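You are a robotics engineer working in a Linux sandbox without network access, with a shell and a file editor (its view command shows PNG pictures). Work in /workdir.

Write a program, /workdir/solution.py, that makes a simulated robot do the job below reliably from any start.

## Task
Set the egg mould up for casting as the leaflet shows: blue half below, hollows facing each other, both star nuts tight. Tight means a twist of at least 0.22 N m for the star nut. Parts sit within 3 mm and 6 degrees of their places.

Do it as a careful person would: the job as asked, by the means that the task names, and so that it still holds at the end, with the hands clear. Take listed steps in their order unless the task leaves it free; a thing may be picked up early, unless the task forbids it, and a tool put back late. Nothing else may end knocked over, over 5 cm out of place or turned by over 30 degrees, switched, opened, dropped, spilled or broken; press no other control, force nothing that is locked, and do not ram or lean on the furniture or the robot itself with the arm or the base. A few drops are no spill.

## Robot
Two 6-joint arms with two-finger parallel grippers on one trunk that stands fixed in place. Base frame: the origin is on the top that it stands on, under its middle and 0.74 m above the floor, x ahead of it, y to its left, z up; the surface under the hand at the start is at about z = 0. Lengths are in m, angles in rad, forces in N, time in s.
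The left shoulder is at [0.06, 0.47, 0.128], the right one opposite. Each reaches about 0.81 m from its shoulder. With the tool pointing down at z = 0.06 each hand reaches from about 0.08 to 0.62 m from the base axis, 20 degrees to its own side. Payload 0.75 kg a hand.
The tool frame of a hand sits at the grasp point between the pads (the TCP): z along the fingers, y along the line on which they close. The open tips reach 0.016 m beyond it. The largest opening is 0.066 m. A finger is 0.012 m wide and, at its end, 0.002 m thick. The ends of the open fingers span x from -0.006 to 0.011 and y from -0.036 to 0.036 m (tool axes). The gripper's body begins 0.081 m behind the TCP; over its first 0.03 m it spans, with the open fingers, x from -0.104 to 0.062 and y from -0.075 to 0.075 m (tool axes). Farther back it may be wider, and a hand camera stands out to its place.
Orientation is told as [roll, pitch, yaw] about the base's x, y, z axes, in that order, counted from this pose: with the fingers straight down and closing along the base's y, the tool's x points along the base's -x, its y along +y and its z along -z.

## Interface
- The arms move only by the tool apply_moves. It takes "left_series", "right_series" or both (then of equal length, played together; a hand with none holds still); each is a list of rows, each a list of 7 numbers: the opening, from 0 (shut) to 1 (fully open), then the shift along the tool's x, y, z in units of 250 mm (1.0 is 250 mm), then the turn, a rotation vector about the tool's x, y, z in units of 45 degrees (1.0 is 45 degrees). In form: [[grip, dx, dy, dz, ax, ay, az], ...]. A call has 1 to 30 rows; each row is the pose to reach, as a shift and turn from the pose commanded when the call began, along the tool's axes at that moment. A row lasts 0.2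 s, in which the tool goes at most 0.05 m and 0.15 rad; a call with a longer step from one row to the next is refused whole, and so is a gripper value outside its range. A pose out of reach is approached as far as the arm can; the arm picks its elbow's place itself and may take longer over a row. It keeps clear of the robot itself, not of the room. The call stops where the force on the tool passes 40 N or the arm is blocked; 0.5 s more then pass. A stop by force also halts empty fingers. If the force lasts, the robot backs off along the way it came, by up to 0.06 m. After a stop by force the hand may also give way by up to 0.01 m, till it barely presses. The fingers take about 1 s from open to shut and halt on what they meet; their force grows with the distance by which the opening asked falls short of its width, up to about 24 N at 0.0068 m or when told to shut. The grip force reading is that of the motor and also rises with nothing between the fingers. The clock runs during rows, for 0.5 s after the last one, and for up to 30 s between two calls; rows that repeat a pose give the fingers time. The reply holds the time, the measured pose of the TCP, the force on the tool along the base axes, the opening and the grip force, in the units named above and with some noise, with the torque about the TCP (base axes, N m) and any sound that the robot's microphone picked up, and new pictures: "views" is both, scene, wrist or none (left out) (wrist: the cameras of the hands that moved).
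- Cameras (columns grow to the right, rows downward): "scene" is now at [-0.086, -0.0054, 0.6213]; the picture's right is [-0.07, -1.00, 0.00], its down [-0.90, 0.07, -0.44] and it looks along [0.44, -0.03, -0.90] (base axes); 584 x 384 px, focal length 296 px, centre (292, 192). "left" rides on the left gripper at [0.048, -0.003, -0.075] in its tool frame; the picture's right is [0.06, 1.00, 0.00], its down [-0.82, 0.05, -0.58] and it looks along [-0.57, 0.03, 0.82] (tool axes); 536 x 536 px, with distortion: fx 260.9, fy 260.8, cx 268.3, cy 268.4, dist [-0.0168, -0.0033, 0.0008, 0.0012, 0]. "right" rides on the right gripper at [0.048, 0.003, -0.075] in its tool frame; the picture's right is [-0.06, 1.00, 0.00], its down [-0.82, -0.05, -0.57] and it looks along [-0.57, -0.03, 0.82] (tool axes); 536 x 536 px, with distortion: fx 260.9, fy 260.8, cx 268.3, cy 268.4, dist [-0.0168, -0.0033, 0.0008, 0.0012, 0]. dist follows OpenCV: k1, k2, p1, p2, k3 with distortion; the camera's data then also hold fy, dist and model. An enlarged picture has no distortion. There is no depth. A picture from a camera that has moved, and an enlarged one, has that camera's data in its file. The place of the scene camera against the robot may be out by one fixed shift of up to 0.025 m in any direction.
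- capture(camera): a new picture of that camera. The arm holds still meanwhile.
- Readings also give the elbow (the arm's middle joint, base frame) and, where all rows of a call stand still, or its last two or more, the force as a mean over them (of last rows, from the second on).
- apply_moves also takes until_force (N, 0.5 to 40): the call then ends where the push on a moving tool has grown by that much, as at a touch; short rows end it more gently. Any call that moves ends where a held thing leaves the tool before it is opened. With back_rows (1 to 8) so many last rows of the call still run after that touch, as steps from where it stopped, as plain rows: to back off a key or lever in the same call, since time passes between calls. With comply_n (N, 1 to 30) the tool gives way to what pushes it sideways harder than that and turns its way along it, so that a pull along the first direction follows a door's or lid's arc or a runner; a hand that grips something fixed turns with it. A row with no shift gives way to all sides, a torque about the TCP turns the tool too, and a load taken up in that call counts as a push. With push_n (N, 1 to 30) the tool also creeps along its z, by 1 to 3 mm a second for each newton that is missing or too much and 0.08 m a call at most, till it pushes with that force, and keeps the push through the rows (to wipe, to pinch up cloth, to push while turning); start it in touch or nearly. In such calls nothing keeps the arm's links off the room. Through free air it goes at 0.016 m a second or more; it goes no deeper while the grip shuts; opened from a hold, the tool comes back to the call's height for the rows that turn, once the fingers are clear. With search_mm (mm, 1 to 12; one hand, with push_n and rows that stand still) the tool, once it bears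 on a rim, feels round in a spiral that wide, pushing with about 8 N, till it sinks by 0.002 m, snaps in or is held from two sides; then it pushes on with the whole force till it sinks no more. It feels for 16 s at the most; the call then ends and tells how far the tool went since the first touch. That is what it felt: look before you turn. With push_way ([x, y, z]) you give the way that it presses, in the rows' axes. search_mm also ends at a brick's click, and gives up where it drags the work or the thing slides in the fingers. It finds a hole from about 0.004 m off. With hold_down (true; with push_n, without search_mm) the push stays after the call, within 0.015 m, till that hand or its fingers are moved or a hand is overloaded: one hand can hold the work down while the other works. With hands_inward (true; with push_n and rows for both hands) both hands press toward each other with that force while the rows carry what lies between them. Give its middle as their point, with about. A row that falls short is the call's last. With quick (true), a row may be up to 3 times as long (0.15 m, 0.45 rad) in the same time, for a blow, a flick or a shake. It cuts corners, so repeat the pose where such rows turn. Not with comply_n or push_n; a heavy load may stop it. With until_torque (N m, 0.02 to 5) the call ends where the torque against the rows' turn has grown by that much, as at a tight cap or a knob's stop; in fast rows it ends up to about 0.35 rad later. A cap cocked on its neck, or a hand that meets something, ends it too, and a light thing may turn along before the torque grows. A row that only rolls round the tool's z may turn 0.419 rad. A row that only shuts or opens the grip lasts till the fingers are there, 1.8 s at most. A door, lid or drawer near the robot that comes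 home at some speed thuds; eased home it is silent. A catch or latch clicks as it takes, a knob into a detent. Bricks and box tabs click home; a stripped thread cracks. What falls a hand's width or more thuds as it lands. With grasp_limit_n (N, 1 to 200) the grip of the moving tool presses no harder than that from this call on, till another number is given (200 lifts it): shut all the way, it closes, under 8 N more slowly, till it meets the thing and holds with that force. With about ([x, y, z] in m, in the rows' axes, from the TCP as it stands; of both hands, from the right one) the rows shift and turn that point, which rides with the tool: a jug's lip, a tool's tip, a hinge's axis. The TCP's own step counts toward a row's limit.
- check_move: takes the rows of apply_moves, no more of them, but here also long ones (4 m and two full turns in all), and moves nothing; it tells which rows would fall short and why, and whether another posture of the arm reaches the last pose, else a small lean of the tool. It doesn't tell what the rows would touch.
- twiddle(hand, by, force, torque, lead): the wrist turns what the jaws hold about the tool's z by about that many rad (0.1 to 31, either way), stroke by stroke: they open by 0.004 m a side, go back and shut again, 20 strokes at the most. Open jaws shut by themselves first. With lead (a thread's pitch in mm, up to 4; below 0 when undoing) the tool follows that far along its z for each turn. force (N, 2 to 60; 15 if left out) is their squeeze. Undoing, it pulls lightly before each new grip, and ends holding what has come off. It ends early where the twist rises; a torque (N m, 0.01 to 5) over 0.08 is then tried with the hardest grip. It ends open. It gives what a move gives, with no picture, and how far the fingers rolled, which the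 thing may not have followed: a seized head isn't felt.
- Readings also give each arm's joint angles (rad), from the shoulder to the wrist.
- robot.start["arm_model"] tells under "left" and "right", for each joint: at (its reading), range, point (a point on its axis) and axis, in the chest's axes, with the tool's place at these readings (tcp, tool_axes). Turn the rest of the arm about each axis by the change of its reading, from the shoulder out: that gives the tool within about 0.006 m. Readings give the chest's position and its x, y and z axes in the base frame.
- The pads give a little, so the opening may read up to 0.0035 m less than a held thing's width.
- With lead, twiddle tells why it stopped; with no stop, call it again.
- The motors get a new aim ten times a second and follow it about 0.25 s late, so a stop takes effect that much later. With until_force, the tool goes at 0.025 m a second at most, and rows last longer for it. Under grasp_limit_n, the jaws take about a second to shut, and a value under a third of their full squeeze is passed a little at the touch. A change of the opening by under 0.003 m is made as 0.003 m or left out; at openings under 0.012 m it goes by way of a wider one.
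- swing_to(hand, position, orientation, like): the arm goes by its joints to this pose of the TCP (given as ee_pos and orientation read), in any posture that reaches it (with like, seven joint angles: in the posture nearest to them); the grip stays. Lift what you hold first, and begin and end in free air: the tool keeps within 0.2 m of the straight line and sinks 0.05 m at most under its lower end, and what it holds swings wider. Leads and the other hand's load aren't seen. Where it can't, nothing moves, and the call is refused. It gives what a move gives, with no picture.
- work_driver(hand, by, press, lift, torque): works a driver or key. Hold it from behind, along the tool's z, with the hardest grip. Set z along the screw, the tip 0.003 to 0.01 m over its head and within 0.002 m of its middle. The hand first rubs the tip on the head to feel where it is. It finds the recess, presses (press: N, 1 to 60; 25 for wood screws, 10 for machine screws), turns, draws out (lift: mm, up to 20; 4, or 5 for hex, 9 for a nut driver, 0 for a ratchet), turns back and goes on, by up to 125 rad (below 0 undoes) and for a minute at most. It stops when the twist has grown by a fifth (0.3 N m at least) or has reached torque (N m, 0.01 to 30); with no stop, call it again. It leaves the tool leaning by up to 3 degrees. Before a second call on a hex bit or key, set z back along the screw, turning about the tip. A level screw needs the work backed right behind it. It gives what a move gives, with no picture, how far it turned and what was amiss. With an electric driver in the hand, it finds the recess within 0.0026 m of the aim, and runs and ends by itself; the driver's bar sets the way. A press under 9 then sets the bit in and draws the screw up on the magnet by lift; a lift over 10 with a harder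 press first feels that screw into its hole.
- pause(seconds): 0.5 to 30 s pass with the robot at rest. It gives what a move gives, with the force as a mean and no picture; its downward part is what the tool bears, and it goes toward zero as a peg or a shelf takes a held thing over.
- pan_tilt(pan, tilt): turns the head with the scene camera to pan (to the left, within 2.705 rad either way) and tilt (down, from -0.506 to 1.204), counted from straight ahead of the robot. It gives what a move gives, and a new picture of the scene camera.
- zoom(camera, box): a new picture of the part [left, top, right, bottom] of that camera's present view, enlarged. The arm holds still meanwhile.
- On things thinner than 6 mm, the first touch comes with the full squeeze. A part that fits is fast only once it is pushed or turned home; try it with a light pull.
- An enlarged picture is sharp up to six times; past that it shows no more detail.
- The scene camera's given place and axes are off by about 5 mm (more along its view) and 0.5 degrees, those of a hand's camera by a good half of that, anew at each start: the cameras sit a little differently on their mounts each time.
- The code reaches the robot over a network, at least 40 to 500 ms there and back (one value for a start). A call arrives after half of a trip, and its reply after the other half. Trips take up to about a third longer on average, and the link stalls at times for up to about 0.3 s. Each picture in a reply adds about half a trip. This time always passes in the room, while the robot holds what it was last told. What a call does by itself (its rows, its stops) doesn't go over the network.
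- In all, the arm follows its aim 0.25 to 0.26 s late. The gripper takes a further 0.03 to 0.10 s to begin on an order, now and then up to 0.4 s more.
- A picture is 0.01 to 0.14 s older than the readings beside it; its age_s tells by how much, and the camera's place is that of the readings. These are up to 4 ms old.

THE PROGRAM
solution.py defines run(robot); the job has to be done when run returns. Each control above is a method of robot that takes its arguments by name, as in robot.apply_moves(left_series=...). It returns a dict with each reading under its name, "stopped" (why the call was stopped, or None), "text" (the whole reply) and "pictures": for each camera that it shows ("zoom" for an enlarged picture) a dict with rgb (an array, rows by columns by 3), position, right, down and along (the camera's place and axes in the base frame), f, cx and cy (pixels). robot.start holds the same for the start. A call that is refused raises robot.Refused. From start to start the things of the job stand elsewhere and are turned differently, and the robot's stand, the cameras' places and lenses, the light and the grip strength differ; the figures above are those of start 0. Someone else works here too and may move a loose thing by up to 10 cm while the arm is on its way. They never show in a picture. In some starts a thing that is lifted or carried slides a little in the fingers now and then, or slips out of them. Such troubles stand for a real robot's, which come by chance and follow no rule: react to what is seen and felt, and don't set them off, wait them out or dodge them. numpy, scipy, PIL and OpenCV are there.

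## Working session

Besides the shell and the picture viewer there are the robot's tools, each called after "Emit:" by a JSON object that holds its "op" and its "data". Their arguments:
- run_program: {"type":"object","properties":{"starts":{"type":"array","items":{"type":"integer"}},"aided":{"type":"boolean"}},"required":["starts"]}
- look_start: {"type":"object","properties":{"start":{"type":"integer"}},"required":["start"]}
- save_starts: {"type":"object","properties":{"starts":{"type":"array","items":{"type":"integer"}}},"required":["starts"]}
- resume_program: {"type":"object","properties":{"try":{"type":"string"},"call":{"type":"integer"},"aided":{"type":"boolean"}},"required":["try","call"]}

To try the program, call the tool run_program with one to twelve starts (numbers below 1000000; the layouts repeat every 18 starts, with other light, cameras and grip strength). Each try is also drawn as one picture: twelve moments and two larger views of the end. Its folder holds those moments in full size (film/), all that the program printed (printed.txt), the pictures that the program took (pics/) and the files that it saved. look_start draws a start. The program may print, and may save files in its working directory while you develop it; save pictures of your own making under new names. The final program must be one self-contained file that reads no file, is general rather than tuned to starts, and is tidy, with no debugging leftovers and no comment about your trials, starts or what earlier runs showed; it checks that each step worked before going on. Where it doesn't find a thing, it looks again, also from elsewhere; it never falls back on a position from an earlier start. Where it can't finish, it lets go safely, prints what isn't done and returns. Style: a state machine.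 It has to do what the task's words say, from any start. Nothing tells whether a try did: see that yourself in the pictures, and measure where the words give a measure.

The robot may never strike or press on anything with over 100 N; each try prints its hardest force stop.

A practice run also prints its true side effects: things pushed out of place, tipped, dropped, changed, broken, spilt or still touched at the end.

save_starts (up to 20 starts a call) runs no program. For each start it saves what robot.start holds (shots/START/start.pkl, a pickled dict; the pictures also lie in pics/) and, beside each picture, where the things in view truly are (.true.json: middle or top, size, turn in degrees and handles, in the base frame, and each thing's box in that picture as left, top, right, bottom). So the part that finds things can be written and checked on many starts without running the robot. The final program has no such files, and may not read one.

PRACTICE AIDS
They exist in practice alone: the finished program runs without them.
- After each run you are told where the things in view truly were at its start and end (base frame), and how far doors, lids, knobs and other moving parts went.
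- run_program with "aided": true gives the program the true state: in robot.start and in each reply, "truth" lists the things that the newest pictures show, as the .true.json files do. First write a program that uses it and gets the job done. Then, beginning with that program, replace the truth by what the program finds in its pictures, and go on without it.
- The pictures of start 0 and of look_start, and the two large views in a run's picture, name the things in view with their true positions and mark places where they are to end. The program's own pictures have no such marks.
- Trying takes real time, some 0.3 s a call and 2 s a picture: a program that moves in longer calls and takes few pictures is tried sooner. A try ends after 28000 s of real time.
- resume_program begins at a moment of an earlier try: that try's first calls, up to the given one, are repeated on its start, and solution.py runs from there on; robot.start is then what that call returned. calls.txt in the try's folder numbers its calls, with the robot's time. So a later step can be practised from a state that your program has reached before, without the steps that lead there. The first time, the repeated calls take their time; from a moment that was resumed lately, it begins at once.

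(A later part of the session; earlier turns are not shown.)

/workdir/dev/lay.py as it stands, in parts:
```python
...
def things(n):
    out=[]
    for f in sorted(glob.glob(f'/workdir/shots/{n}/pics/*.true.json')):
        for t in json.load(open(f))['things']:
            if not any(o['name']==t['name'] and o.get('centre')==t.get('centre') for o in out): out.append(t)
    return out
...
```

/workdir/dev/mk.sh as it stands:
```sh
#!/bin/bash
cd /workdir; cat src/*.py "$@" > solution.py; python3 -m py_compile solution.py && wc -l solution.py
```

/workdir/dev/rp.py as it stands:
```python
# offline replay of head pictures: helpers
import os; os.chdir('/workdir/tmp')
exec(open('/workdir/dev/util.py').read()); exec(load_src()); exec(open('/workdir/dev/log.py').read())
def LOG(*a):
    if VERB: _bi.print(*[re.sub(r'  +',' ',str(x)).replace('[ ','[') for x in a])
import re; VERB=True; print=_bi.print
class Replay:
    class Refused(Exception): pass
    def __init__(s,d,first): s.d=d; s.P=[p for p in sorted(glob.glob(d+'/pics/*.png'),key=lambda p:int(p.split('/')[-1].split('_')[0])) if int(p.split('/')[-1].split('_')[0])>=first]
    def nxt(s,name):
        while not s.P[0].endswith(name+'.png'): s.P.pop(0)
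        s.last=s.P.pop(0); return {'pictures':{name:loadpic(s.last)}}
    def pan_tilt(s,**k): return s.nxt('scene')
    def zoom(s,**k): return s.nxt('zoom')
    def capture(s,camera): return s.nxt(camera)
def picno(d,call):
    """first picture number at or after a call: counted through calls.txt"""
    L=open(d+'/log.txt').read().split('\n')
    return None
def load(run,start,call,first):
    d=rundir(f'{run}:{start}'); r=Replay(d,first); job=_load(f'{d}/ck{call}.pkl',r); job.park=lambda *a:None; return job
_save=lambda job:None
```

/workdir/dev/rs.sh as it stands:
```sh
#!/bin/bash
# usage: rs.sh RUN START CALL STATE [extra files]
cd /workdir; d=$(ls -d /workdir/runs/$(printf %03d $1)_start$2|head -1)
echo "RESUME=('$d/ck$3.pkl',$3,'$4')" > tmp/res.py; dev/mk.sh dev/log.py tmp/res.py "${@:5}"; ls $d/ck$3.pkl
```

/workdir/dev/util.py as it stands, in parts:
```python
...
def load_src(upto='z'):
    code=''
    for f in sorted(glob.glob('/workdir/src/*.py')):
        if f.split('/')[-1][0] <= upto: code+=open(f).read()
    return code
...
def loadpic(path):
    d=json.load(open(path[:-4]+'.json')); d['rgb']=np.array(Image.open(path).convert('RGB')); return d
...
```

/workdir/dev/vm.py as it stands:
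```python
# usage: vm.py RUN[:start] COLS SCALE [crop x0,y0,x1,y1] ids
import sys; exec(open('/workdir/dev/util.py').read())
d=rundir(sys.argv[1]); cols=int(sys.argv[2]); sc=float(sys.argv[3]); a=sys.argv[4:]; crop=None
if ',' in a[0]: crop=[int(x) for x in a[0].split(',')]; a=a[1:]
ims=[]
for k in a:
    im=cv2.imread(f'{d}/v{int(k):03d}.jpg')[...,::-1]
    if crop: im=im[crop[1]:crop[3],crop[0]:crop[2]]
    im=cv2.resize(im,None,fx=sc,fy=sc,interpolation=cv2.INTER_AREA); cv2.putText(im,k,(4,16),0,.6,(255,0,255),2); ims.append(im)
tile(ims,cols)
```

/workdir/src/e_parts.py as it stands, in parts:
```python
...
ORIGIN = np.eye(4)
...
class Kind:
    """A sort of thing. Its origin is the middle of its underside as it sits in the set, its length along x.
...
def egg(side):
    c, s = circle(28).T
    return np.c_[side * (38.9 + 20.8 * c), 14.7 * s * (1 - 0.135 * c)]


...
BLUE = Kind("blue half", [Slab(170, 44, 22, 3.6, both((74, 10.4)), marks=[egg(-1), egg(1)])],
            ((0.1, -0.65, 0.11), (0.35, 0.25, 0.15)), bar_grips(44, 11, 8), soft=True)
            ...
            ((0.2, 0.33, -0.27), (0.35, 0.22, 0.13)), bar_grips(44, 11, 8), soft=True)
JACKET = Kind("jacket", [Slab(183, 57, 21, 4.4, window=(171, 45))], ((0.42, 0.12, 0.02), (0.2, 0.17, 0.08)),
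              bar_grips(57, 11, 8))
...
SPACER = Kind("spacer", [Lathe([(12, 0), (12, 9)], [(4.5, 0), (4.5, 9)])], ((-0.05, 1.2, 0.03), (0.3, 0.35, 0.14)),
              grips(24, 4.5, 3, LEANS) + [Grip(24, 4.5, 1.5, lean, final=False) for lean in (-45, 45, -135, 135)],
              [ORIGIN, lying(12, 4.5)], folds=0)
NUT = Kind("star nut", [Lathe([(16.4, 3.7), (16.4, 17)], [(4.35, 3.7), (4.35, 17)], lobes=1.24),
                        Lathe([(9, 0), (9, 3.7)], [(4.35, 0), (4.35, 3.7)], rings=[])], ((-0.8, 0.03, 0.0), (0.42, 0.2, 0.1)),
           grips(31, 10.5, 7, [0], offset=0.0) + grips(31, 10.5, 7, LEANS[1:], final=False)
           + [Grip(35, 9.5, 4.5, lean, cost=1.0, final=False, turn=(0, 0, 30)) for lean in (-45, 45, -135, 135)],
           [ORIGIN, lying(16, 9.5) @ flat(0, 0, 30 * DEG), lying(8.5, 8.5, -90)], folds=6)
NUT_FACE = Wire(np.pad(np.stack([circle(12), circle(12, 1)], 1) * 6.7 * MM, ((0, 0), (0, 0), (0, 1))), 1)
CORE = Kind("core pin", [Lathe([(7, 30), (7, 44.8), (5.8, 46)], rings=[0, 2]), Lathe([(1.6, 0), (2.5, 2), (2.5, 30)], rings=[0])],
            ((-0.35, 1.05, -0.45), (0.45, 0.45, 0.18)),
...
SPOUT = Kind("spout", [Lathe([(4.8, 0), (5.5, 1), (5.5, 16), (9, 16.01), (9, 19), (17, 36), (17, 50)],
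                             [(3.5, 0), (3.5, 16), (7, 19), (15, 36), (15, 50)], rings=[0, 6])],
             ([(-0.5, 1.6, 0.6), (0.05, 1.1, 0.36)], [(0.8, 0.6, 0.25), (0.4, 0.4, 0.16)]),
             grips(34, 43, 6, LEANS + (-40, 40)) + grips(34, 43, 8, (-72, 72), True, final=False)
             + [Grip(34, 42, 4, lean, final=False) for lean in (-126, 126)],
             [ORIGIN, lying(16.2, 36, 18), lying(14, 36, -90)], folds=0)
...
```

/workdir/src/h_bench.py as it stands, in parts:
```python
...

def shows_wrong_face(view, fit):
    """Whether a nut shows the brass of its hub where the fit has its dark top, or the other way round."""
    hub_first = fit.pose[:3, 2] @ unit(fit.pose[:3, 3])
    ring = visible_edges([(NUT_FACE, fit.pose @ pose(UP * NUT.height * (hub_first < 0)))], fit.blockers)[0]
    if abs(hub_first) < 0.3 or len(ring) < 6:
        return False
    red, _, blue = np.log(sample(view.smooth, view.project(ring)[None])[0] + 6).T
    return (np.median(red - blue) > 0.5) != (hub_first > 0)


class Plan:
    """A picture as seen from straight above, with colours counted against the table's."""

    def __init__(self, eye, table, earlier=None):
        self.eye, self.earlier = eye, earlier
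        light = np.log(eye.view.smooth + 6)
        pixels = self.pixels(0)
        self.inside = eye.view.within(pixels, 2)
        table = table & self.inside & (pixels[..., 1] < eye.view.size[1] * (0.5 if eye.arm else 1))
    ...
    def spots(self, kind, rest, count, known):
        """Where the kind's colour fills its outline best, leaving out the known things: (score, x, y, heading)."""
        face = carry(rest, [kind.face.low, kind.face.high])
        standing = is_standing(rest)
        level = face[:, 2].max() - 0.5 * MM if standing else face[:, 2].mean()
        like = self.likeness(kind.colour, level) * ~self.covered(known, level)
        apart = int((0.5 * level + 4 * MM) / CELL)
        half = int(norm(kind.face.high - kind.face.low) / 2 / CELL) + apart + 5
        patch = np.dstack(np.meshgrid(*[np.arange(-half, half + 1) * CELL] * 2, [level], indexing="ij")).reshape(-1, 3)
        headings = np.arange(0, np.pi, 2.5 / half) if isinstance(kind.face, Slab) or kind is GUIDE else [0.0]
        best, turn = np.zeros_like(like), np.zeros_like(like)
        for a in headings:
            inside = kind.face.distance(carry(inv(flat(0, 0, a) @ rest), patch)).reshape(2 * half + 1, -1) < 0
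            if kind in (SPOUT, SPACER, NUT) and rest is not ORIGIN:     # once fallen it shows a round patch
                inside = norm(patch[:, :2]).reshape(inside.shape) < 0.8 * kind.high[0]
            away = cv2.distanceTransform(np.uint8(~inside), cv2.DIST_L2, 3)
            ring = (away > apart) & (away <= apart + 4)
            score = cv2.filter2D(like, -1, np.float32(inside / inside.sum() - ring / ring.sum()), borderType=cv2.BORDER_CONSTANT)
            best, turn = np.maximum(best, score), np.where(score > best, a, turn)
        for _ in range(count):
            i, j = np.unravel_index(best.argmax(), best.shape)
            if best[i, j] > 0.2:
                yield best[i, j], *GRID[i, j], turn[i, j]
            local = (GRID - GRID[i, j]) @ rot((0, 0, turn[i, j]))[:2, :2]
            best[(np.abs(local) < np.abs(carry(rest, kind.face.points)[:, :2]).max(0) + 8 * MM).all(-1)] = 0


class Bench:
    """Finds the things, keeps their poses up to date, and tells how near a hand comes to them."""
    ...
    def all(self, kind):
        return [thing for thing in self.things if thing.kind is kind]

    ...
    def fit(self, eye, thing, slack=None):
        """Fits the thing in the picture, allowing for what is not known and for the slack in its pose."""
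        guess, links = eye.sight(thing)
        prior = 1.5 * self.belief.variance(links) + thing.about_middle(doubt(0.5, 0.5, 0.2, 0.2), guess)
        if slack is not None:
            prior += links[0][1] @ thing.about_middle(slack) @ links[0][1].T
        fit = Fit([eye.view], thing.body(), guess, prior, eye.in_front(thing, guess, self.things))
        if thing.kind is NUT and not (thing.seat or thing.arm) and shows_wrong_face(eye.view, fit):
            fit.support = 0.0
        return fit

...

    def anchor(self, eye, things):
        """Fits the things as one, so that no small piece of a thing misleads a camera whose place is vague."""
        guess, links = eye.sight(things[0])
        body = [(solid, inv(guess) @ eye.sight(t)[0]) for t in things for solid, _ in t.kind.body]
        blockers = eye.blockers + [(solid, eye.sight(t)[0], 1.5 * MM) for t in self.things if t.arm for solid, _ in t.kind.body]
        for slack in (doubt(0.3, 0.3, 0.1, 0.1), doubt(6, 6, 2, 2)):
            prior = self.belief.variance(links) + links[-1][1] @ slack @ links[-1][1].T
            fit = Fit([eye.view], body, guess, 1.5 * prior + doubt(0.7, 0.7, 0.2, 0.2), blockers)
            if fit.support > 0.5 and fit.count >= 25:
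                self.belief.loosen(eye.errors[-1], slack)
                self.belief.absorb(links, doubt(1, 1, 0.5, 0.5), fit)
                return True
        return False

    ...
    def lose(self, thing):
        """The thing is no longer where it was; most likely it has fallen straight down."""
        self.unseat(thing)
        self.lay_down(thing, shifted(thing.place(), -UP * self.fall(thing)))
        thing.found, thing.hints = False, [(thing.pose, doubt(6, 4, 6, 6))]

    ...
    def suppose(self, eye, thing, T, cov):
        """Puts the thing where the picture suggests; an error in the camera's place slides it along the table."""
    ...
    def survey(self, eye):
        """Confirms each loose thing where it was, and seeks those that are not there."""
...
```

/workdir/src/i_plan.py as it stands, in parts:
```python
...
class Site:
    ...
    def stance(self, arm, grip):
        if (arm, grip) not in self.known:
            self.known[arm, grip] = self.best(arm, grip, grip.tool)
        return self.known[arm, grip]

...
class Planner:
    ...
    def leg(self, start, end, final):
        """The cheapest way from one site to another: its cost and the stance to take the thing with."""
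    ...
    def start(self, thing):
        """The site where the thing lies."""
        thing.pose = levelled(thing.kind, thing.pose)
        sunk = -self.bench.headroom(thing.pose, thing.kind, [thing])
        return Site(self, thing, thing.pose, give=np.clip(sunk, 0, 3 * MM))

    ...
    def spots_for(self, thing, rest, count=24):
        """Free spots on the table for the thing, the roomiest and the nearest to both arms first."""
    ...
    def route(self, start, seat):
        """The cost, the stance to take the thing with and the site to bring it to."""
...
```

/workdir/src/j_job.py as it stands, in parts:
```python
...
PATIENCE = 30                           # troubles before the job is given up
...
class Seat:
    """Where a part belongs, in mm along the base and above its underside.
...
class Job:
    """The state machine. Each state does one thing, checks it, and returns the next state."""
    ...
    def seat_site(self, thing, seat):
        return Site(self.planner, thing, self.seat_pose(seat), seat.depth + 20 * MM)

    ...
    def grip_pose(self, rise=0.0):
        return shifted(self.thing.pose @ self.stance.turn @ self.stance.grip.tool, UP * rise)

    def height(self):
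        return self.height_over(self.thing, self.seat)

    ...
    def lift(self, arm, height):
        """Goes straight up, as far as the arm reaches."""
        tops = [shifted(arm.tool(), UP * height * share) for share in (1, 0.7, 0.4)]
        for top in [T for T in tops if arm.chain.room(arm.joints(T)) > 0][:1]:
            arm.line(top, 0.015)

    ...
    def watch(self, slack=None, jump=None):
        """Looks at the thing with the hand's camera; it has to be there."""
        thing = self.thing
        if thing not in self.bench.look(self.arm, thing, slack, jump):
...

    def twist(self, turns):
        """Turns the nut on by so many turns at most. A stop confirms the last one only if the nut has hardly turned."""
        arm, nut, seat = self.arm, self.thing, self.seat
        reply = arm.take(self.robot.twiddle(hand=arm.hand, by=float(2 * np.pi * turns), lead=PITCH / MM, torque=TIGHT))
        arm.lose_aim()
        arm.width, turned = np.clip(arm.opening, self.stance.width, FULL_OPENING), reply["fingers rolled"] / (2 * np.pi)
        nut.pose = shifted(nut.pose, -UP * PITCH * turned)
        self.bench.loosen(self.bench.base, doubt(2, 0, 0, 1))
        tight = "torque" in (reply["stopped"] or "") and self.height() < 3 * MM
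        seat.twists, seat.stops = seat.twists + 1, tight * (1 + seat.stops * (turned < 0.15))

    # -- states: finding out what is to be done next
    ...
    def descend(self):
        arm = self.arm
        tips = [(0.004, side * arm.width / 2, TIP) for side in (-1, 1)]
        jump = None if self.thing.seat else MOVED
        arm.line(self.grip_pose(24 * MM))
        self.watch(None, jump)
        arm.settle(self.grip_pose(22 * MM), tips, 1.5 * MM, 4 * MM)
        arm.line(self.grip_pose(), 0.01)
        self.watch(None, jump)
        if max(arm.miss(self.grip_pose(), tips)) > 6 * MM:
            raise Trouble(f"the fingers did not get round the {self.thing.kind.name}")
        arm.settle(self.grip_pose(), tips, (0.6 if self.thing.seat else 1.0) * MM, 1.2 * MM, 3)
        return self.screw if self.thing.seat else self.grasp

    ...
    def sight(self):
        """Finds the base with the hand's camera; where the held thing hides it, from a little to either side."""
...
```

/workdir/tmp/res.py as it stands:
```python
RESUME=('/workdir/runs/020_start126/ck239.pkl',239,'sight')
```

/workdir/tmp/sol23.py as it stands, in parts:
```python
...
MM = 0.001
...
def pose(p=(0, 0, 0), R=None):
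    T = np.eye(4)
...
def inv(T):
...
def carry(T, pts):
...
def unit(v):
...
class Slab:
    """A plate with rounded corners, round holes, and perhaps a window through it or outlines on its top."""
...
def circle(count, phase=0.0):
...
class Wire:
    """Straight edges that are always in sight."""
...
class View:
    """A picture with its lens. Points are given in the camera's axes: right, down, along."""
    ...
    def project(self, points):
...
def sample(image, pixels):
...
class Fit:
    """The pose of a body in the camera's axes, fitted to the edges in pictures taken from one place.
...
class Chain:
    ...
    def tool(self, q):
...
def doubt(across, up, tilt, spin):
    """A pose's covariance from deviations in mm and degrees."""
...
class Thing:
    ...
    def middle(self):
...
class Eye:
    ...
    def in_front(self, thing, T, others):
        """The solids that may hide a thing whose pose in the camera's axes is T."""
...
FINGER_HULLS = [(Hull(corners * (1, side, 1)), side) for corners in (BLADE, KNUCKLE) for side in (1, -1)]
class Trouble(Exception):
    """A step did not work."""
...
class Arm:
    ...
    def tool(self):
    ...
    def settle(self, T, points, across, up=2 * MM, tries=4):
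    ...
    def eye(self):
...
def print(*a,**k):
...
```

```bash
cd /workdir && sed -i 's/Grip(24, 4.5, 1.5, lean, final=False) for lean in (-45, 45, -135, 135)/Grip(24, 4.5, 1.5, lean, final=False) for lean in (-45, 45)/' src/e_parts.py && ls runs/023_start148/pics | grep -E '^(3[89][0-9]|4[01][0-9])_(scene|zoom).png' | tr '\n' ' '; sed -n 344,358p runs/023_start148/calls.txt
```

```text
385_scene.png 386_zoom.png 387_zoom.png 388_zoom.png 389_zoom.png 390_zoom.png 391_zoom.png 392_scene.png 393_zoom.png 394_zoom.png 344 518.6 s check_move
345 520.6 s apply_moves
346 521.5 s apply_moves
347 523.6 s apply_moves
348 529.6 s apply_moves
349 530.8 s pan_tilt
350 531.1 s zoom
351 531.4 s zoom
352 531.6 s zoom
353 531.9 s zoom
354 532.1 s zoom
355 532.4 s zoom
356 535.0 s pan_tilt
357 535.3 s zoom
358 535.6 s zoom
```

```bash
cd /workdir && cat > dev/t50.py <<'EOF'
exec(open('/workdir/dev/rp.py').read())
job=load(23,148,347,385); b=job.bench
for st in job.steps:
    for s in st: s.twists=0
t0=time.time(); VERB=False
_l2=Bench.locate
def l2(s,eye,t,g):
    global VERB
    res=[]
    for T,cov,c in g:
        s.suppose(eye,t,T,cov); f=s.fit(eye,t); res.append((c*f.support*f.count/(f.count+10)*(1-.02*f.surprise**2),c,f,T))
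    res.sort(key=lambda r:-r[0])
    for sc,c,f,T in res[:8]: print(f'{sc:.2f} c{c:.2f} s{f.support:.2f} n{f.count} u{f.surprise:.1f}',carry(T,t.kind.middle)*1e3,'zz',round(T[2,2],2))
    VERB=True; r=_l2(s,eye,t,g); VERB=False; return r
Bench.locate=l2
job.survey(); print('time',time.time()-t0)
for nut in b.all(NUT): print(nut.middle()*1e3, nut.pose[2,2])
nut=min(b.all(NUT),key=lambda t:t.pose[2,2]); seat=job.steps[7][1]
for k in range(4):
    t0=time.time(); site=job.seat_site(nut,seat); cost,st,to=job.planner.route(job.planner.start(nut),site)
    e=to.stance(st.arm,st.grip)
    print(f'{cost:.1f}',st.arm.hand,'lean',np.degrees(np.arccos(-st.tool[2,2])).round(),np.degrees(np.arccos(-e.tool[2,2])).round(),'x',st.tool[2,0].round(2),to.pose[:3,3]*1e3,to.pose[2,2].round(2),f'{time.time()-t0:.1f}s')
    if to is site: break
    nut.pose=to.pose
EOF
python3 dev/t50.py
```

```text
0.66 c1.00 s0.83 n78 u2.3 [188.0 164.0   8.5] zz -1.0
0.64 c1.00 s0.83 n76 u2.6 [188.0 164.0   8.5] zz -1.0
0.61 c1.00 s0.82 n76 u2.9 [188.0 164.0   8.5] zz -1.0
0.55 c1.00 s0.83 n76 u3.6 [188.0 164.0   8.5] zz -1.0
0.41 c1.00 s0.51 n68 u2.1 [187.0 158.0  16.0] zz 0.0
0.40 c1.00 s0.47 n71 u1.2 [186.5 158.9  16.0] zz 0.0
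0.39 c1.00 s0.58 n40 u2.8 [186.5 157.1  16.0] zz 0.0
0.39 c1.00 s0.49 n48 u1.4 [185.2 158.6  16.0] zz 0.0
 v1 star nut ok s0.83 n78 u2.3 [7.9 0.2 0.6][0.1 -0.1 -2.4]
 LOCATE star nut True 0.66 of 76 at [196.1 164.4 8.5] tilt 180
time 9.878782510757446
[ 155.8 -151.1    8.6] 0.999999230849307
[196.1 164.4   8.5] -0.9999999467955055
36.2 left lean 45.0 45.0 x 0.71 [168.2   4.8  16.0] 0.0 1.0s
8.5 right lean 45.0 45.0 x -0.71 [200.0 -40.0   0.0] 1.0 2.0s
0.1 left lean 0.0 0.0 x 0.0 [322.0 108.9  83.2] 1.0 0.0s
```

```bash
cd /workdir && python3 - <<'EOF'
s=open('src/h_bench.py').read()
s=s.replace('''            if kind in (SPOUT, SPACER, NUT) and rest is not ORIGIN:     # once fallen it shows a round patch''','''            if kind is SPOUT and rest is not ORIGIN or kind in (SPACER, NUT) and not standing:     # it shows a round patch''')
open('src/h_bench.py','w').write(s)
EOF
python3 dev/t50.py
```

```text
0.72 c1.00 s0.83 n77 u0.9 [194.0 164.0   8.5] zz -1.0
0.70 c1.00 s0.83 n76 u1.5 [194.0 164.0   8.5] zz -1.0
0.68 c1.00 s0.83 n77 u2.0 [194.0 164.0   8.5] zz -1.0
0.61 c1.00 s0.84 n76 u2.9 [194.0 164.0   8.5] zz -1.0
0.41 c1.00 s0.51 n68 u2.1 [187.0 158.0  16.0] zz 0.0
0.40 c1.00 s0.47 n71 u1.2 [186.5 158.9  16.0] zz 0.0
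0.39 c1.00 s0.58 n40 u2.8 [186.5 157.1  16.0] zz 0.0
0.39 c1.00 s0.49 n48 u1.4 [185.2 158.6  16.0] zz 0.0
 v1 star nut ok s0.83 n77 u0.9 [1.9 0.2 0.5][0.1 -0.1 -2.3]
 LOCATE star nut True 0.72 of 80 at [196.1 164.4 8.5] tilt 180
time 10.210016012191772
[ 155.8 -151.1    8.6] 0.9999992292284365
[196.1 164.4   8.5] -0.99999993829238
36.2 left lean 45.0 45.0 x 0.71 [168.2   4.8  16.0] 0.0 0.9s
8.5 right lean 45.0 45.0 x -0.71 [200.0 -40.0   0.0] 1.0 2.1s
0.1 left lean 0.0 0.0 x 0.0 [322.0 108.9  83.2] 1.0 0.0s
```

```bash
cd /workdir && cat > tmp/x1.py <<'EOF'
Seat.twists=0
_sn=Job.start_nut
def _stop(s):
    _sn(s); s.lift(s.arm,0.04); return None
_stop.__name__='start_nut'; Job.start_nut=_stop
_ch=Job.choose_part
def _cp(s,things,seats):
    low=[t for t in things if t.pose[2,2]<0.9] or [min(things,key=lambda t:abs(t.pose[1,3]))]
    _ch(s,low,seats)
Job.choose_part=_cp
EOF
dev/rs.sh 23 148 347 survey tmp/x1.py
```

```text
2243 solution.py
/workdir/runs/023_start148/ck347.pkl
```

Emit:
{"op": "resume_program", "data": {"try": "023_start148", "call": 347}}

```text
start 148: the program ran to its end; ended at 804 s after 128 calls; force stops 0; side effects: none; picture: runs/025_start148/film.png
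truly, at the start (base frame, m): lower mould half middle [0.514, 0.337, 0.011], turned 101.0 degrees; upper mould half middle [0.324, 0.356, 0.011], turned -100.0 degrees; clamp plate middle [0.453, -0.104, 0.005], turned 74.0 degrees; guide pin middle [0.281, -0.234, 0.03], turned -90.0 degrees; mould jacket middle [0.426, 0.338, 0.011], turned -93.0 degrees; spacer middle [0.142, -0.023, 0.005], turned -104.0 degrees; core pin middle [0.31, -0.185, 0.007], turned 86.0 degrees; pouring spout middle [0.299, -0.458, 0.025], turned -123.0 degrees; guide pin middle [0.335, -0.234, 0.03], turned -90.0 degrees; mould jacket middle [0.539, -0.398, 0.011], turned -111.0 degrees; spacer middle [0.212, -0.107, 0.005], turned -169.0 degrees; core pin middle [0.219, -0.221, 0.007], turned 11.0 degrees; pouring spout middle [0.143, -0.331, 0.025], turned 92.0 degrees; star nut middle [0.128, 0.226, 0.009], turned 50.0 degrees; star nut middle [0.158, -0.155, 0.009], turned 67.0 degrees; mould base middle [0.323, -0.012, 0.049], turned -90.0 degrees
truly, at the end (base frame, m): upper mould half middle [0.324, -0.011, 0.053], turned 90.0 degrees; clamp plate middle [0.323, -0.011, 0.069], turned 90.0 degrees; mould jacket middle [0.324, -0.012, 0.052], turned -90.0 degrees; spacer middle [0.323, 0.106, 0.079], turned -152.0 degrees; core pin middle [0.31, -0.185, 0.007], turned 86.0 degrees; pouring spout middle [0.299, -0.458, 0.025], turned -123.0 degrees; mould jacket middle [0.324, -0.011, 0.031], turned -90.0 degrees; spacer middle [0.324, -0.129, 0.079], turned 22.0 degrees; core pin middle [0.219, -0.221, 0.007], turned 11.0 degrees; pouring spout middle [0.143, -0.331, 0.025], turned 92.0 degrees; star nut middle [0.22, 0.155, 0.009], turned 59.0 degrees; star nut middle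 [0.323, -0.13, 0.097], turned 86.0 degrees; mould base middle [0.323, -0.012, 0.049], turned -90.0 degrees; pin block middle [0.307, -0.303, 0.012], turned -90.0 degrees; short clock hand middle [0.273, 0.602, 0.005], turned -90.0 degrees; leaflet middle [0.627, -0.012, 0.133], turned -90.0 degrees
#361 approach: the star nut is not where it was
#398 approach: the star nut is not where it was
#413 approach: the star nut is not where it was
```

```bash
cd /workdir && cut -c1-150 runs/025_start148/log.txt | grep -v "jacket\|pink\|clamp\|line \|spout\|core pin\|leaflet\|pin block\|spacer\|base ok" | head -120
```

```text
survey #347 t0
    v1 star nut ok s0.90 n88 u0.5 [-0.1  0.4  0.4][-0.0  0.0 -0.1]
    v1 star nut ok s0.82 n78 u0.9 [1.9 0.2 0.5][ 0.1 -0.1 -2.3]
    LOCATE star nut True 0.72 of 80 at [196.1 164.4   8.5] tilt 180
inspect #355 t531
approach #358 t540 left star nut relay lean 45 [196.2 164.3   8.5]
    anchor True 3 [-8.2  2.7 -4.6][-0.5 -0.8 -0.8]
    v3 star nut NO s0.00 n84 u2.0 [-0.2 -1.4  1.8][0.8 0.0 3.0]
  EXC Trouble('the star nut is not where it was')
  PRINT approach: the star nut is not where it was
recover #361 t549
survey #362 t552
    v4 star nut ok s0.91 n88 u0.5 [-0.2  0.1  0.4][-0.0  0.0 -0.1]
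    v4 star nut ok s0.83 n77 u0.8 [ 0.9 -0.1  0.6][ 0.1 -0.1 -2.5]
    LOCATE star nut True 0.51 of 75 at [197.1 164.1   8.5] tilt 180
inspect #370 t558
approach #373 t567 left star nut relay lean 45 [197.2 164.1   8.5]
    anchor True 5 [-5.4 -1.9  5.0][-0.2 -1.2 -0.2]
    v6 star nut ok s0.79 n82 u1.2 [-0.1 -0.0  1.3][-0.3  0.3  0.2]
descend #376 t576
    v7 star nut ok s0.80 n82 u1.7 [-1.0 -0.4 -0.1][-0.2  0.1  0.0]
    v8 star nut ok s0.78 n81 u1.1 [-0.1 -0.1 -0.8][-0.2 -0.1  0.1]
grasp #382 t584
      fingers 0 -> 31.0 moved [-0.2 -0.4 -0.1][-0.1 -0.0  0.1]
    v9 held star nut ok s0.81 n72 u3.7 [0.9 0.1 1.1][ 3.5 -0.2 -3.7]
carry_over #385 t589
put_down #387 t595
    v10 held star nut ok s0.83 n69 u2.1 [-0.6  0.0  1.1][ 0.7 -0.5 -0.7]
    anchor False 6 [0.0 0.0 0.0][0.0 0.0 0.0]
release #390 t599
      fingers 49 -> 49.0 moved [ 0.0  0.1 -0.2][ 0.1 -0.1 -0.1]
withdraw #392 t602
    anchor True 7 [-1.5 -7.7  2.8][-0.2 -1.1 -7.6]
    v12 star nut ok s0.88 n81 u1.1 [ 0.0 -0.9  1.9][ 0.6  0.7 -0.1]
approach #394 t603 right star nut relay lean 45 [160.7   0.0  16.0]
    anchor True 7 [ 16.8  -5.1 -15.9][1.6 0.9 1.4]
    v13 star nut NO s0.42 n82 u2.3 [-4.4 -2.5 -0.9][ 0.3 -0.4  2.0]
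  EXC Trouble('the star nut is not where it was')
  PRINT approach: the star nut is not where it was
recover #398 t621
survey #399 t624
    v14 star nut ok s0.90 n88 u0.5 [-0.3  0.1  0.4][-0.0  0.0 -0.0]
    v14 star nut ok s0.79 n56 u1.7 [-1.5  0.2  0.3][  1.6   1.8 -10.3]
    LOCATE star nut True 0.63 of 75 at [150.8  -1.7  16.0] tilt 90
inspect #407 t631
approach #410 t640 left star nut relay lean 45 [150.8  -1.7  16.0]
    anchor True 7 [ 2.8  1.9 -3.7][0.4 0.0 0.4]
    v16 star nut NO s0.00 n88 u1.0 [ 2.0 -0.5  0.6][-0.1 -0.0  0.1]
  EXC Trouble('the star nut is not where it was')
  PRINT approach: the star nut is not where it was
recover #413 t651
survey #414 t654
    v17 star nut ok s0.91 n88 u0.5 [-0.3  0.1  0.4][-0.0  0.0  0.0]
    v17 star nut ok s0.87 n67 u3.2 [0.9 4.1 0.1][ 1.5  0.9 29.3]
    LOCATE star nut True 0.60 of 71 at [155.1  -0.1  16.0] tilt 90
inspect #422 t662
approach #425 t670 left star nut relay lean 45 [155.1  -0.0  16.0]
    anchor True 7 [ 4.5 -6.7  2.9][0.3 0.5 1.3]
    v19 star nut ok s0.88 n88 u3.7 [-0.3  0.5  0.6][-4.0 -3.1  1.4]
descend #428 t681
    v20 star nut ok s0.81 n88 u1.1 [ 0.0 -0.0  0.2][-0.4 -0.5 -0.0]
    v21 star nut ok s0.85 n85 u1.0 [ 0.0 -0.2 -0.4][-0.3 -0.1  0.1]
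grasp #432 t686
      fingers 0 -> 32.0 moved [-0.1 -1.0  2.0][-0.2  0.0 -0.1]
    v22 held star nut ok s0.90 n75 u0.5 [-0.3 -0.1 -0.5][ 0.3  0.0 -0.4]
carry_over #435 t690
put_down #437 t698
    v23 held star nut ok s0.82 n75 u1.0 [ 0.1 -0.0 -0.3][ 0.1 -0.6  0.1]
    anchor True 7 [-5.7 -1.5  4.7][ 0.1 -0.7 -0.4]
release #440 t702
      fingers 49 -> 49.0 moved [-0.4  0.1 -0.3][0.0 0.1 0.1]
withdraw #442 t705
    v24 star nut ok s0.76 n89 u1.8 [-0.0 -0.8  1.3][-0.3  0.5 -0.6]
approach #444 t707 right star nut seat lean 0 [ 156.9 -149.6    8.6]
    anchor True 5 [-2.0  2.1 -1.3][-0.3 -0.4 -0.4]
    v25 star nut ok s0.73 n85 u1.6 [ 0.1 -0.0  1.7][-0.2 -0.1  0.3]
descend #448 t721
    v26 star nut ok s0.82 n84 u1.7 [ 0.1 -0.5  1.8][-0.2 -0.0  0.1]
    v27 star nut ok s0.81 n86 u1.8 [ 0.9 -0.9  1.2][-0.1 -0.1  0.1]
grasp #453 t728
      fingers 0 -> 31.9 moved [ 0.4 -0.5  0.2][-0.1 -0.1 -0.1]
    v28 held star nut ok s0.85 n70 u0.9 [ 0.6  0.1 -0.7][0.7 0.8 0.3]
carry_over #456 t732
sight #458 t736
    v29 held star nut ok s0.74 n72 u0.7 [ 0.1  0.0 -0.4][-0.3  0.2  0.0]
    anchor True 10 [ 0.3 -2.9 -0.7][0.4 0.0 0.4]
align #459 t736
    v30 held star nut ok s0.74 n71 u0.4 [ 0.1  0.1 -0.2][-0.1  0.1  0.1]
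    v31 held star nut ok s0.74 n71 u0.3 [ 0.1  0.0 -0.2][-0.0  0.1  0.1]
    v32 held star nut ok s0.76 n69 u0.3 [ 0.1  0.0 -0.1][-0.0  0.1  0.0]
insert #471 t752
      height 7.9
start_nut #472 t755
      height 8.0
    twiddle {'hand': 'right', 'by': 12.566370614359172, 'lead': 1.25, 'torque': 0.3} {'_contact_force': [-0.7, -0.2, -0.7], '_moment': [0.03, -0.13, 0
end 475 803.5 real 318
```

```bash
cd /workdir && python3 dev/vm.py 25:148 4 0.75 330,200,750,680 3 6 8 9 10 12 13 16 19 21 22 24
```

```text
(no output)
```

View /workdir/tmp/a.png

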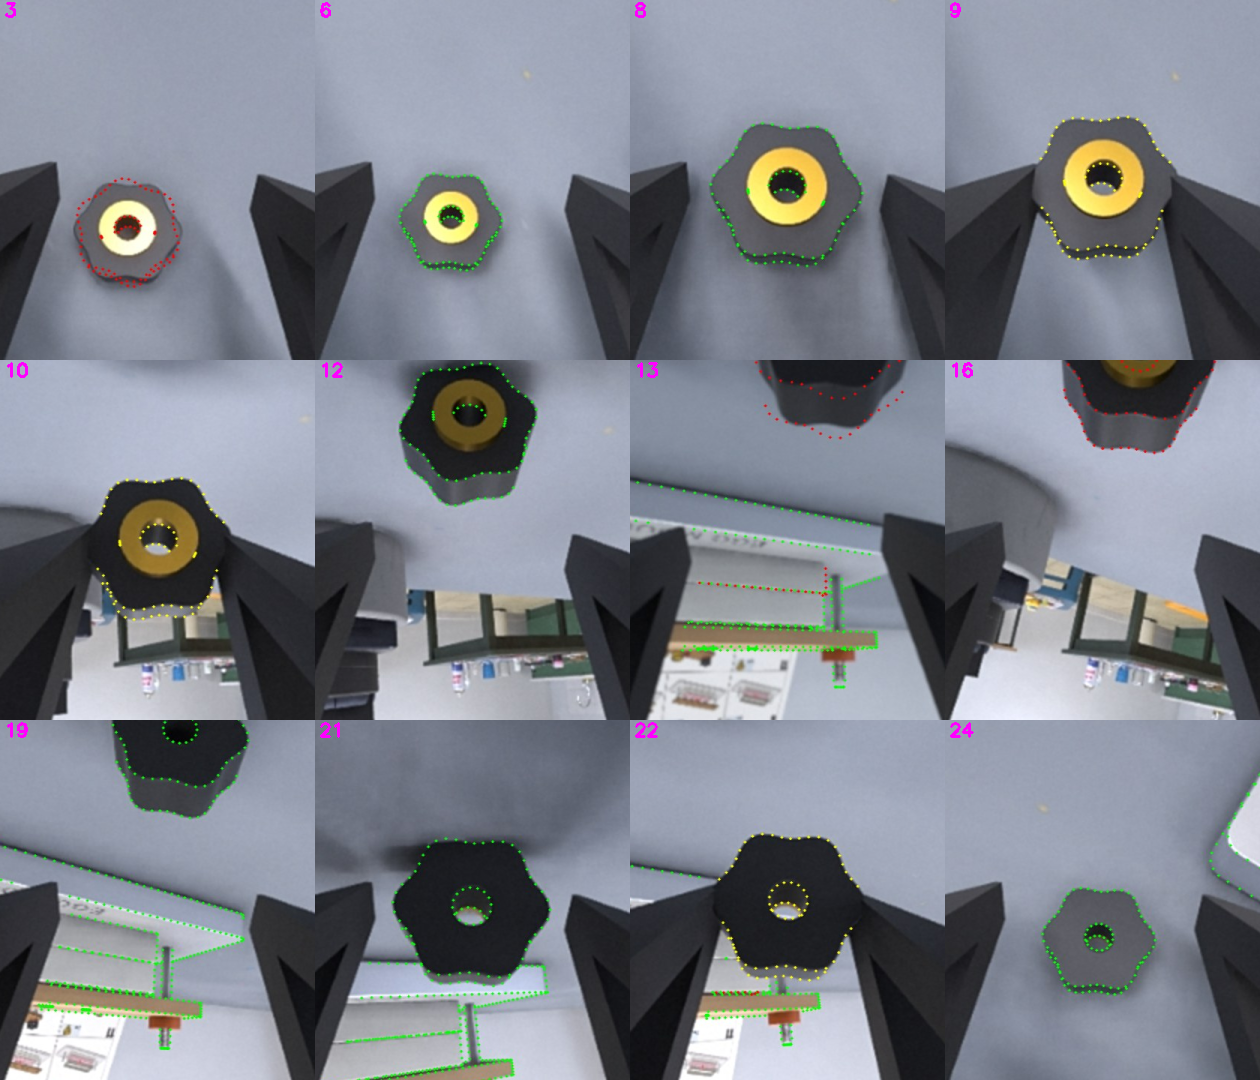

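```bash
cd /workdir && python3 - <<'EOF'
def sub(path, old, new):
    s=open(path).read(); assert s.count(old)==1, (path, old, s.count(old)); open(path,'w').write(s.replace(old,new))
e='src/e_parts.py'
sub(e,'''[(4.35, 0), (4.35, 3.7)], rings=[])]''','''[(4.35, 0), (4.35, 3.7)], rings=[0])]''')
sub(e,'''NUT_FACE = Wire(np.pad(np.stack([circle(12), circle(12, 1)], 1) * 6.7 * MM, ((0, 0), (0, 0), (0, 1))), 1)
''','')
h='src/h_bench.py'
s=open(h).read(); a=s.index('def shows_wrong_face'); b=s.index('class Plan:')
s=s[:a]+'''def shows_wrong_face(view, T):
    """Whether a nut at T, in the camera's axes, shows its bright hub where its plain top should be, or the reverse."""
    hub_first = T[:3, 2] @ unit(T[:3, 3])
    rings = np.array([np.c_[circle(12) * radius, np.full(12, z if hub_first > 0 else 17)] for radius, z in ((6.7, 0), (13, 3.7))])
    hub, rim = np.median(sample(view.smooth, view.project(carry(T, rings * MM)))[..., 0], 1) + 6
    return abs(hub_first) > 0.4 and (hub > 1.45 * rim) != (hub_first > 0)


'''+s[b:]
s=s.replace('shows_wrong_face(eye.view, fit):','shows_wrong_face(eye.view, fit.pose):')
open(h,'w').write(s)
EOF
cat > dev/t51.py <<'EOF'
exec(open('/workdir/dev/util.py').read()); exec(load_src())
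def hands(d):
    P=sorted([p for p in glob.glob(d+'/pics/*.png') if p.endswith(('left.png','right.png'))],key=lambda p:int(p.split('/')[-1].split('_')[0]))
    return P
def ratio(view,T):
    hub_first = T[:3, 2] @ unit(T[:3, 3])
    rings = np.array([np.c_[circle(12) * radius, np.full(12, z if hub_first > 0 else 17)] for radius, z in ((6.7, 0), (13, 3.7))])
    hub, rim = np.median(sample(view.smooth, view.project(carry(T, rings * MM)))[..., 0], 1) + 6
    return hub/rim,hub_first
EGG=Slab(1,1,22,2,marks=[egg(-1),egg(1)]); EGG.points,EGG.tangents=EGG.points[-56:],EGG.tangents[-56:]
W=Wire([[(0,0,0),(1,0,0)]]); W.points,W.tangents=EGG.points,EGG.tangents
for d in sorted(glob.glob('/workdir/runs/023_*')):
    P=hands(d); F=pickle.load(open(d+'/fits.pkl','rb')); n=max(f[0] for f in F); off=len(P)-n
    r=[];bl=[];pk=[]
    for c,name,held,seat,T,s,cnt,mount,op in F:
        if held or seat or name not in('star nut','blue half','pink half'): continue
        view=View(loadpic(P[c-1+ (2 if P[0].split('/')[-1].startswith('000') else 0)]))
        if name=='star nut': r.append(ratio(view,T)[0])
        else:
            fb=[(hull, inv(mount) @ pose((0, side * op / 2, 0)), 1.5*MM) for hull, side in FINGER_HULLS]
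            f=Fit([view],[(W,ORIGIN)],T,doubt(.2,.2,.1,.1),fb,search=False)
            if f.count>=40: (bl if name=='blue half' else pk).append(f.support)
    print(d[-3:],'nut',len(r),np.round(np.sort(r)[[0,len(r)//2,-3,-2,-1]],2),'blue',np.round(np.sort(bl)[:6],2),'pink',np.round(np.sort(pk)[-4:],2))
EOF
python3 dev/t51.py; python3 dev/t50.py
```

```text
144 nut 8 [0.96 1.01 1.02 1.03 1.04] blue [0.98 0.99 0.99] pink [0.1  0.11 0.11]
145 nut 8 [0.98 0.99 0.99 1.02 1.04] blue [0.97 0.98 0.99] pink [0.1  0.11 0.11]
147 nut 10 [0.98 1.05 1.08 1.11 1.17] blue [0.98 0.99 0.99] pink [0.07 0.08 0.11]
148 nut 13 [0.91 1.02 1.99 2.14 2.41] blue [0.97 0.98 0.98] pink [0.08 0.1  0.14]
149 nut 14 [0.73 1.   1.02 1.18 1.68] blue [0.96 0.98 0.99] pink [0.11 0.13 0.14 0.19]
150 nut 19 [0.97 1.   1.05 1.06 1.14] blue [0.98 0.98 0.99] pink [0.1  0.1  0.12 0.12]
153 nut 6 [0.95 1.06 1.06 1.07 1.09] blue [0.98 0.98 0.99] pink [0.08 0.11 0.12 0.13]
156 nut 14 [0.96 0.99 1.   1.01 1.06] blue [0.96 0.98 0.98] pink [0.08 0.09 0.15]
157 nut 33 [0.87 1.01 1.02 1.02 1.03] blue [0.9  0.93 0.97] pink [0.09 0.09 0.13]
159 nut 12 [0.91 0.99 1.03 1.07 1.37] blue [0.93 0.98 0.98] pink [0.08 0.09 0.12 0.17]
160 nut 10 [0.93 1.   1.   1.04 1.05] blue [0.9  0.94 0.97] pink [0.07 0.07 0.08]
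161 nut 13 [0.88 1.   1.01 1.02 1.03] blue [0.97 0.99 0.99] pink [0.1  0.12 0.16]
0.77 c1.00 s0.86 n100 u0.7 [194.0 164.0   8.5] zz -1.0
0.76 c1.00 s0.87 n99 u1.4 [194.0 164.0   8.5] zz -1.0
0.73 c1.00 s0.86 n100 u1.9 [194.0 164.0   8.5] zz -1.0
0.65 c1.00 s0.86 n96 u2.9 [194.0 164.0   8.5] zz -1.0
0.44 c1.00 s0.63 n52 u3.0 [186.5 157.1  16.0] zz 0.0
0.42 c1.00 s0.65 n47 u3.3 [186.2 157.0  16.0] zz 0.0
0.41 c1.00 s0.46 n82 u0.6 [185.5 157.1  16.0] zz 0.0
0.39 c1.00 s0.47 n71 u1.3 [186.8 158.6  16.0] zz 0.0
 v1 star nut ok s0.86 n100 u0.7 [2.0 0.3 0.3][0.0 -0.0 -2.3]
 LOCATE star nut True 0.77 of 80 at [196.1 164.4 8.5] tilt 180
time 11.351451396942139
[ 155.8 -151.1    8.6] 0.9999992279800547
[196.1 164.4   8.5] -0.9999999735549254
36.2 left lean 45.0 45.0 x 0.71 [168.2   4.8  16.0] 0.0 1.1s
8.5 right lean 45.0 45.0 x -0.71 [200.0 -40.0   0.0] 1.0 1.8s
0.1 left lean 0.0 0.0 x 0.0 [322.0 108.9  83.2] 1.0 0.0s
```

```bash
cd /workdir && for d in runs/0*_start*; do [ -f $d/log.txt ] || continue; awk -v d=$d '/^approach/{k=$5" "$6} /PRINT/ && (/left the tool/ || /not between/){print d, k, $2; w=3} /LOCATE/ && w>0 {print "      ",$0; w--} /^approach/{w=0}' $d/log.txt; done | cut -c1-130 | head -90
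```

```text
runs/018_start108 blue half carry_over:
           LOCATE blue half True 0.92 of 5 at [148.0 294.7  11.0] tilt 0
runs/018_start108 clamp plate carry_over:
           LOCATE clamp plate True 0.42 of 6 at [318.4  -8.0  63.0] tilt 1
runs/018_start109 jacket seat carry_over:
           LOCATE jacket True 0.75 of 5 at [419.0 340.0  10.5] tilt 0
runs/018_start109 clamp plate survey:
           LOCATE clamp plate True 0.91 of 6 at [473.6 -67.9   5.0] tilt 0
runs/018_start111 blue half grasp:
           LOCATE blue half True 0.92 of 5 at [306.4 240.8  11.0] tilt 0
runs/018_start111 clamp plate survey:
           LOCATE clamp plate True 0.93 of 6 at [ 309.9 -460.6    5.0] tilt 0
           LOCATE core pin True 0.59 of 40 at [ 249.5 -400.0    7.0] tilt 91
runs/018_start111 clamp plate survey:
           LOCATE clamp plate True 0.51 of 7 at [ 389.1 -208.4    5.0] tilt 0
runs/018_start120 jacket seat grasp:
           LOCATE jacket True 0.81 of 7 at [461.1 261.8  10.5] tilt 0
runs/020_start130 jacket seat grasp:
           LOCATE jacket True 0.75 of 5 at [ 537.2 -394.3   10.5] tilt 0
runs/020_start135 star nut carry_over:
           LOCATE star nut True 0.75 of 29 at [ 63.0 -91.9   8.5] tilt 0
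runs/023_start148 star nut carry_over:
           LOCATE star nut True 0.71 of 14 at [194.5 163.4   8.5] tilt 0
```

```bash
cd /workdir && python3 - <<'EOF'
def sub(path, old, new):
    s=open(path).read(); assert s.count(old)==1, (path, old, s.count(old)); open(path,'w').write(s.replace(old,new))
e='src/e_parts.py'
sub(e,'''JACKET = Kind("jacket"''','''HOLLOWS = Wire([np.c_[egg(side)[[k - 1, k]], (22, 22)] * MM for side in (-1, 1) for k in range(28)], 1)
JACKET = Kind("jacket"''')
h='src/h_bench.py'
sub(h,'''    def anchor(self, eye, things):
''','''    def overturned(self, eye, half):
        """Whether a mould half lies the wrong way up: the blue one has to show its hollows, the pink one its back."""
        T = eye.sight(half)[0]
        fit = Fit([eye.view], [(HOLLOWS, ORIGIN)], T, doubt(0.7, 0.7, 0.3, 0.3), eye.in_front(half, T, self.things))
        return fit.count >= 30 and (fit.support > 0.55) != (half.kind is BLUE)

    def anchor(self, eye, things):
''')
j='src/j_job.py'
sub(j,'''        self.watch(None, jump)
        arm.settle(self.grip_pose(22 * MM)''','''        self.watch(None, jump)
        if self.thing.kind.soft and self.bench.overturned(arm.eye(), self.thing):
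            self.troubles += PATIENCE // 3
            raise Trouble(f"the {self.thing.kind.name} lies the wrong way up")
        arm.settle(self.grip_pose(22 * MM)''')
sub(j,'''        tight = "torque" in (reply["stopped"] or "") and self.height() < 3 * MM
        seat.twists, seat.stops = seat.twists + 1, tight * (1 + seat.stops * (turned < 0.15))
''','''        seat.twists += 1
        if "torque" in (reply["stopped"] or "") and self.height() < 3 * MM:
            seat.stops = seat.stops + 1 if turned < 0.15 else 1
        else:
            seat.stops = 0
''')
EOF
sed -i 's/f=Fit(\[view\],\[(W,ORIGIN)\],T,doubt(.2,.2,.1,.1),fb,search=False)/f=Fit([view],[(HOLLOWS,ORIGIN)],T,doubt(.7,.7,.3,.3),fb)/; s/f.count>=40/f.count>=30/' dev/t51.py; python3 dev/t51.py | sed 's/nut.*blue/blue/'; grep -n "^approach" runs/023_start148/log.txt | head -12
```

```text
144 blue [0.98 0.98 0.98] pink [0.12 0.13 0.13]
145 blue [0.96 0.96 0.98] pink [0.12 0.12 0.13]
147 blue [0.97 0.98 0.99] pink [0.1  0.12 0.14]
148 blue [0.97 0.98 0.98] pink [0.11 0.14 0.16]
149 blue [0.95 0.97 0.98] pink [0.19 0.29 0.3  0.31]
150 blue [0.97 0.97 0.98] pink [0.27 0.28 0.28 0.31]
153 blue [0.98 0.98 0.99] pink [0.11 0.14 0.14 0.16]
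156 blue [0.96 0.98 0.98] pink [0.12 0.12 0.16]
157 blue [0.89 0.93 0.97] pink [0.11 0.13 0.15]
159 blue [0.92 0.98 0.98] pink [0.11 0.12 0.13 0.17]
160 blue [0.9  0.94 0.97] pink [0.08 0.09 0.11]
161 blue [0.96 0.98 0.99] pink [0.13 0.15 0.17]
20:approach #9 t8 right guide pin seat lean 1 [ 330.3 -231.0   30.0]
97:approach #43 t75 right guide pin seat lean 19 [ 279.8 -229.0   30.5]
163:approach #72 t117 left blue half seat lean 10 [508.7 343.1  11.0]
226:approach #108 t169 left pink half seat lean 10 [323.4 359.3  11.0]
276:approach #138 t215 right jacket seat lean 10 [ 537.2 -394.5   10.5]
354:approach #183 t279 left jacket seat lean 10 [425.0 339.9  10.2]
420:approach #219 t331 right clamp plate seat lean 10 [ 451.4 -100.9    5.0]
490:approach #269 t398 left spacer seat lean 0 [140.4 -20.9   4.5]
562:approach #297 t442 right spacer seat lean 0 [ 210.4 -104.9    4.5]
657:approach #333 t501 left star nut seat lean 0 [127.6 228.8   8.5]
694:approach #358 t535 left star nut seat lean 0 [194.6 163.4   8.5]
747:approach #383 t594 right star nut seat lean 0 [ 155.8 -151.1    8.6]
```

```bash
cd /workdir && sed -i 's/(fit.support > 0.55) != (half.kind is BLUE)/(fit.support > 0.6) != (half.kind is BLUE)/' src/h_bench.py && cat > tmp/x2.py <<'EOF'
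Seat.twists=0
_once={'n':0}
_ch=Job.choose_part
def _cp(s,things,seats):
    if _once['n']==0:
        _once['n']=1; s.thing=things[0]; st=s.planner.start(s.thing)
        opts=[(*s.planner.leg(st,sp,False),sp) for sp in s.planner.spots_for(s.thing,SPACER.rests[1])]
        c,s.stance,s.site=min(opts,key=lambda o:o[0]); s.seat=None; _once['t']=s.thing; return
    _ch(s,[_once['t']],seats)
Job.choose_part=_cp
_wd=Job.withdraw
def _w(s):
    if _once['n']==1:
        _once['n']=2; s.lift(s.arm,0.04); s.bench.lose(s.thing); s.thing.hints=[]; return s.survey
    if s.seat: s.lift(s.arm,0.04); return None
    return _wd(s)
_w.__name__='withdraw'; Job.withdraw=_w
EOF
dev/rs.sh 23 148 269 survey tmp/x2.py
```

```text
2260 solution.py
/workdir/runs/023_start148/ck269.pkl
```

Emit:
{"op": "resume_program", "data": {"try": "023_start148", "call": 269}}

```text
start 148: the program ran to its end; ended at 614 s after 134 calls; force stops 0; side effects: none; picture: runs/026_start148/film.png
truly, at the start (base frame, m): lower mould half middle [0.514, 0.337, 0.011], turned 101.0 degrees; upper mould half middle [0.324, 0.356, 0.011], turned -100.0 degrees; clamp plate middle [0.453, -0.104, 0.005], turned 74.0 degrees; guide pin middle [0.281, -0.234, 0.03], turned -90.0 degrees; mould jacket middle [0.426, 0.338, 0.011], turned -93.0 degrees; spacer middle [0.142, -0.023, 0.005], turned -104.0 degrees; core pin middle [0.31, -0.185, 0.007], turned 86.0 degrees; pouring spout middle [0.299, -0.458, 0.025], turned -123.0 degrees; guide pin middle [0.335, -0.234, 0.03], turned -90.0 degrees; mould jacket middle [0.539, -0.398, 0.011], turned -111.0 degrees; spacer middle [0.212, -0.107, 0.005], turned -169.0 degrees; core pin middle [0.219, -0.221, 0.007], turned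 11.0 degrees; pouring spout middle [0.143, -0.331, 0.025], turned 92.0 degrees; star nut middle [0.128, 0.226, 0.009], turned 50.0 degrees; star nut middle [0.158, -0.155, 0.009], turned 67.0 degrees; mould base middle [0.323, -0.012, 0.049], turned -90.0 degrees
truly, at the end (base frame, m): upper mould half middle [0.324, -0.011, 0.053], turned 90.0 degrees; clamp plate middle [0.323, -0.012, 0.069], turned 90.0 degrees; mould jacket middle [0.324, -0.012, 0.052], turned -90.0 degrees; spacer middle [0.142, -0.023, 0.005], turned -104.0 degrees; core pin middle [0.31, -0.185, 0.007], turned 86.0 degrees; pouring spout middle [0.299, -0.458, 0.025], turned -123.0 degrees; mould jacket middle [0.324, -0.01, 0.031], turned -90.0 degrees; spacer middle [0.323, -0.129, 0.079], turned -24.0 degrees; core pin middle [0.219, -0.221, 0.007], turned 11.0 degrees; pouring spout middle [0.143, -0.331, 0.025], turned 92.0 degrees; star nut middle [0.128, 0.226, 0.009], turned 50.0 degrees; star nut middle [0.158, -0.155, 0.009], turned 67.0 degrees; mould base middle [0.323, -0.012, 0.049], turned -90.0 degrees; pin block middle [0.307, -0.303, 0.012], turned -90.0 degrees; leaflet middle [0.627, -0.012, 0.133], turned -90.0 degrees; short clock hand middle [0.273, 0.602, 0.005], turned -90.0 degrees
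#341 carry_over: the left arm was stopped: stopped in row 5 (left hand): the held thing left the tool; the commanded pose is now the measured one
```

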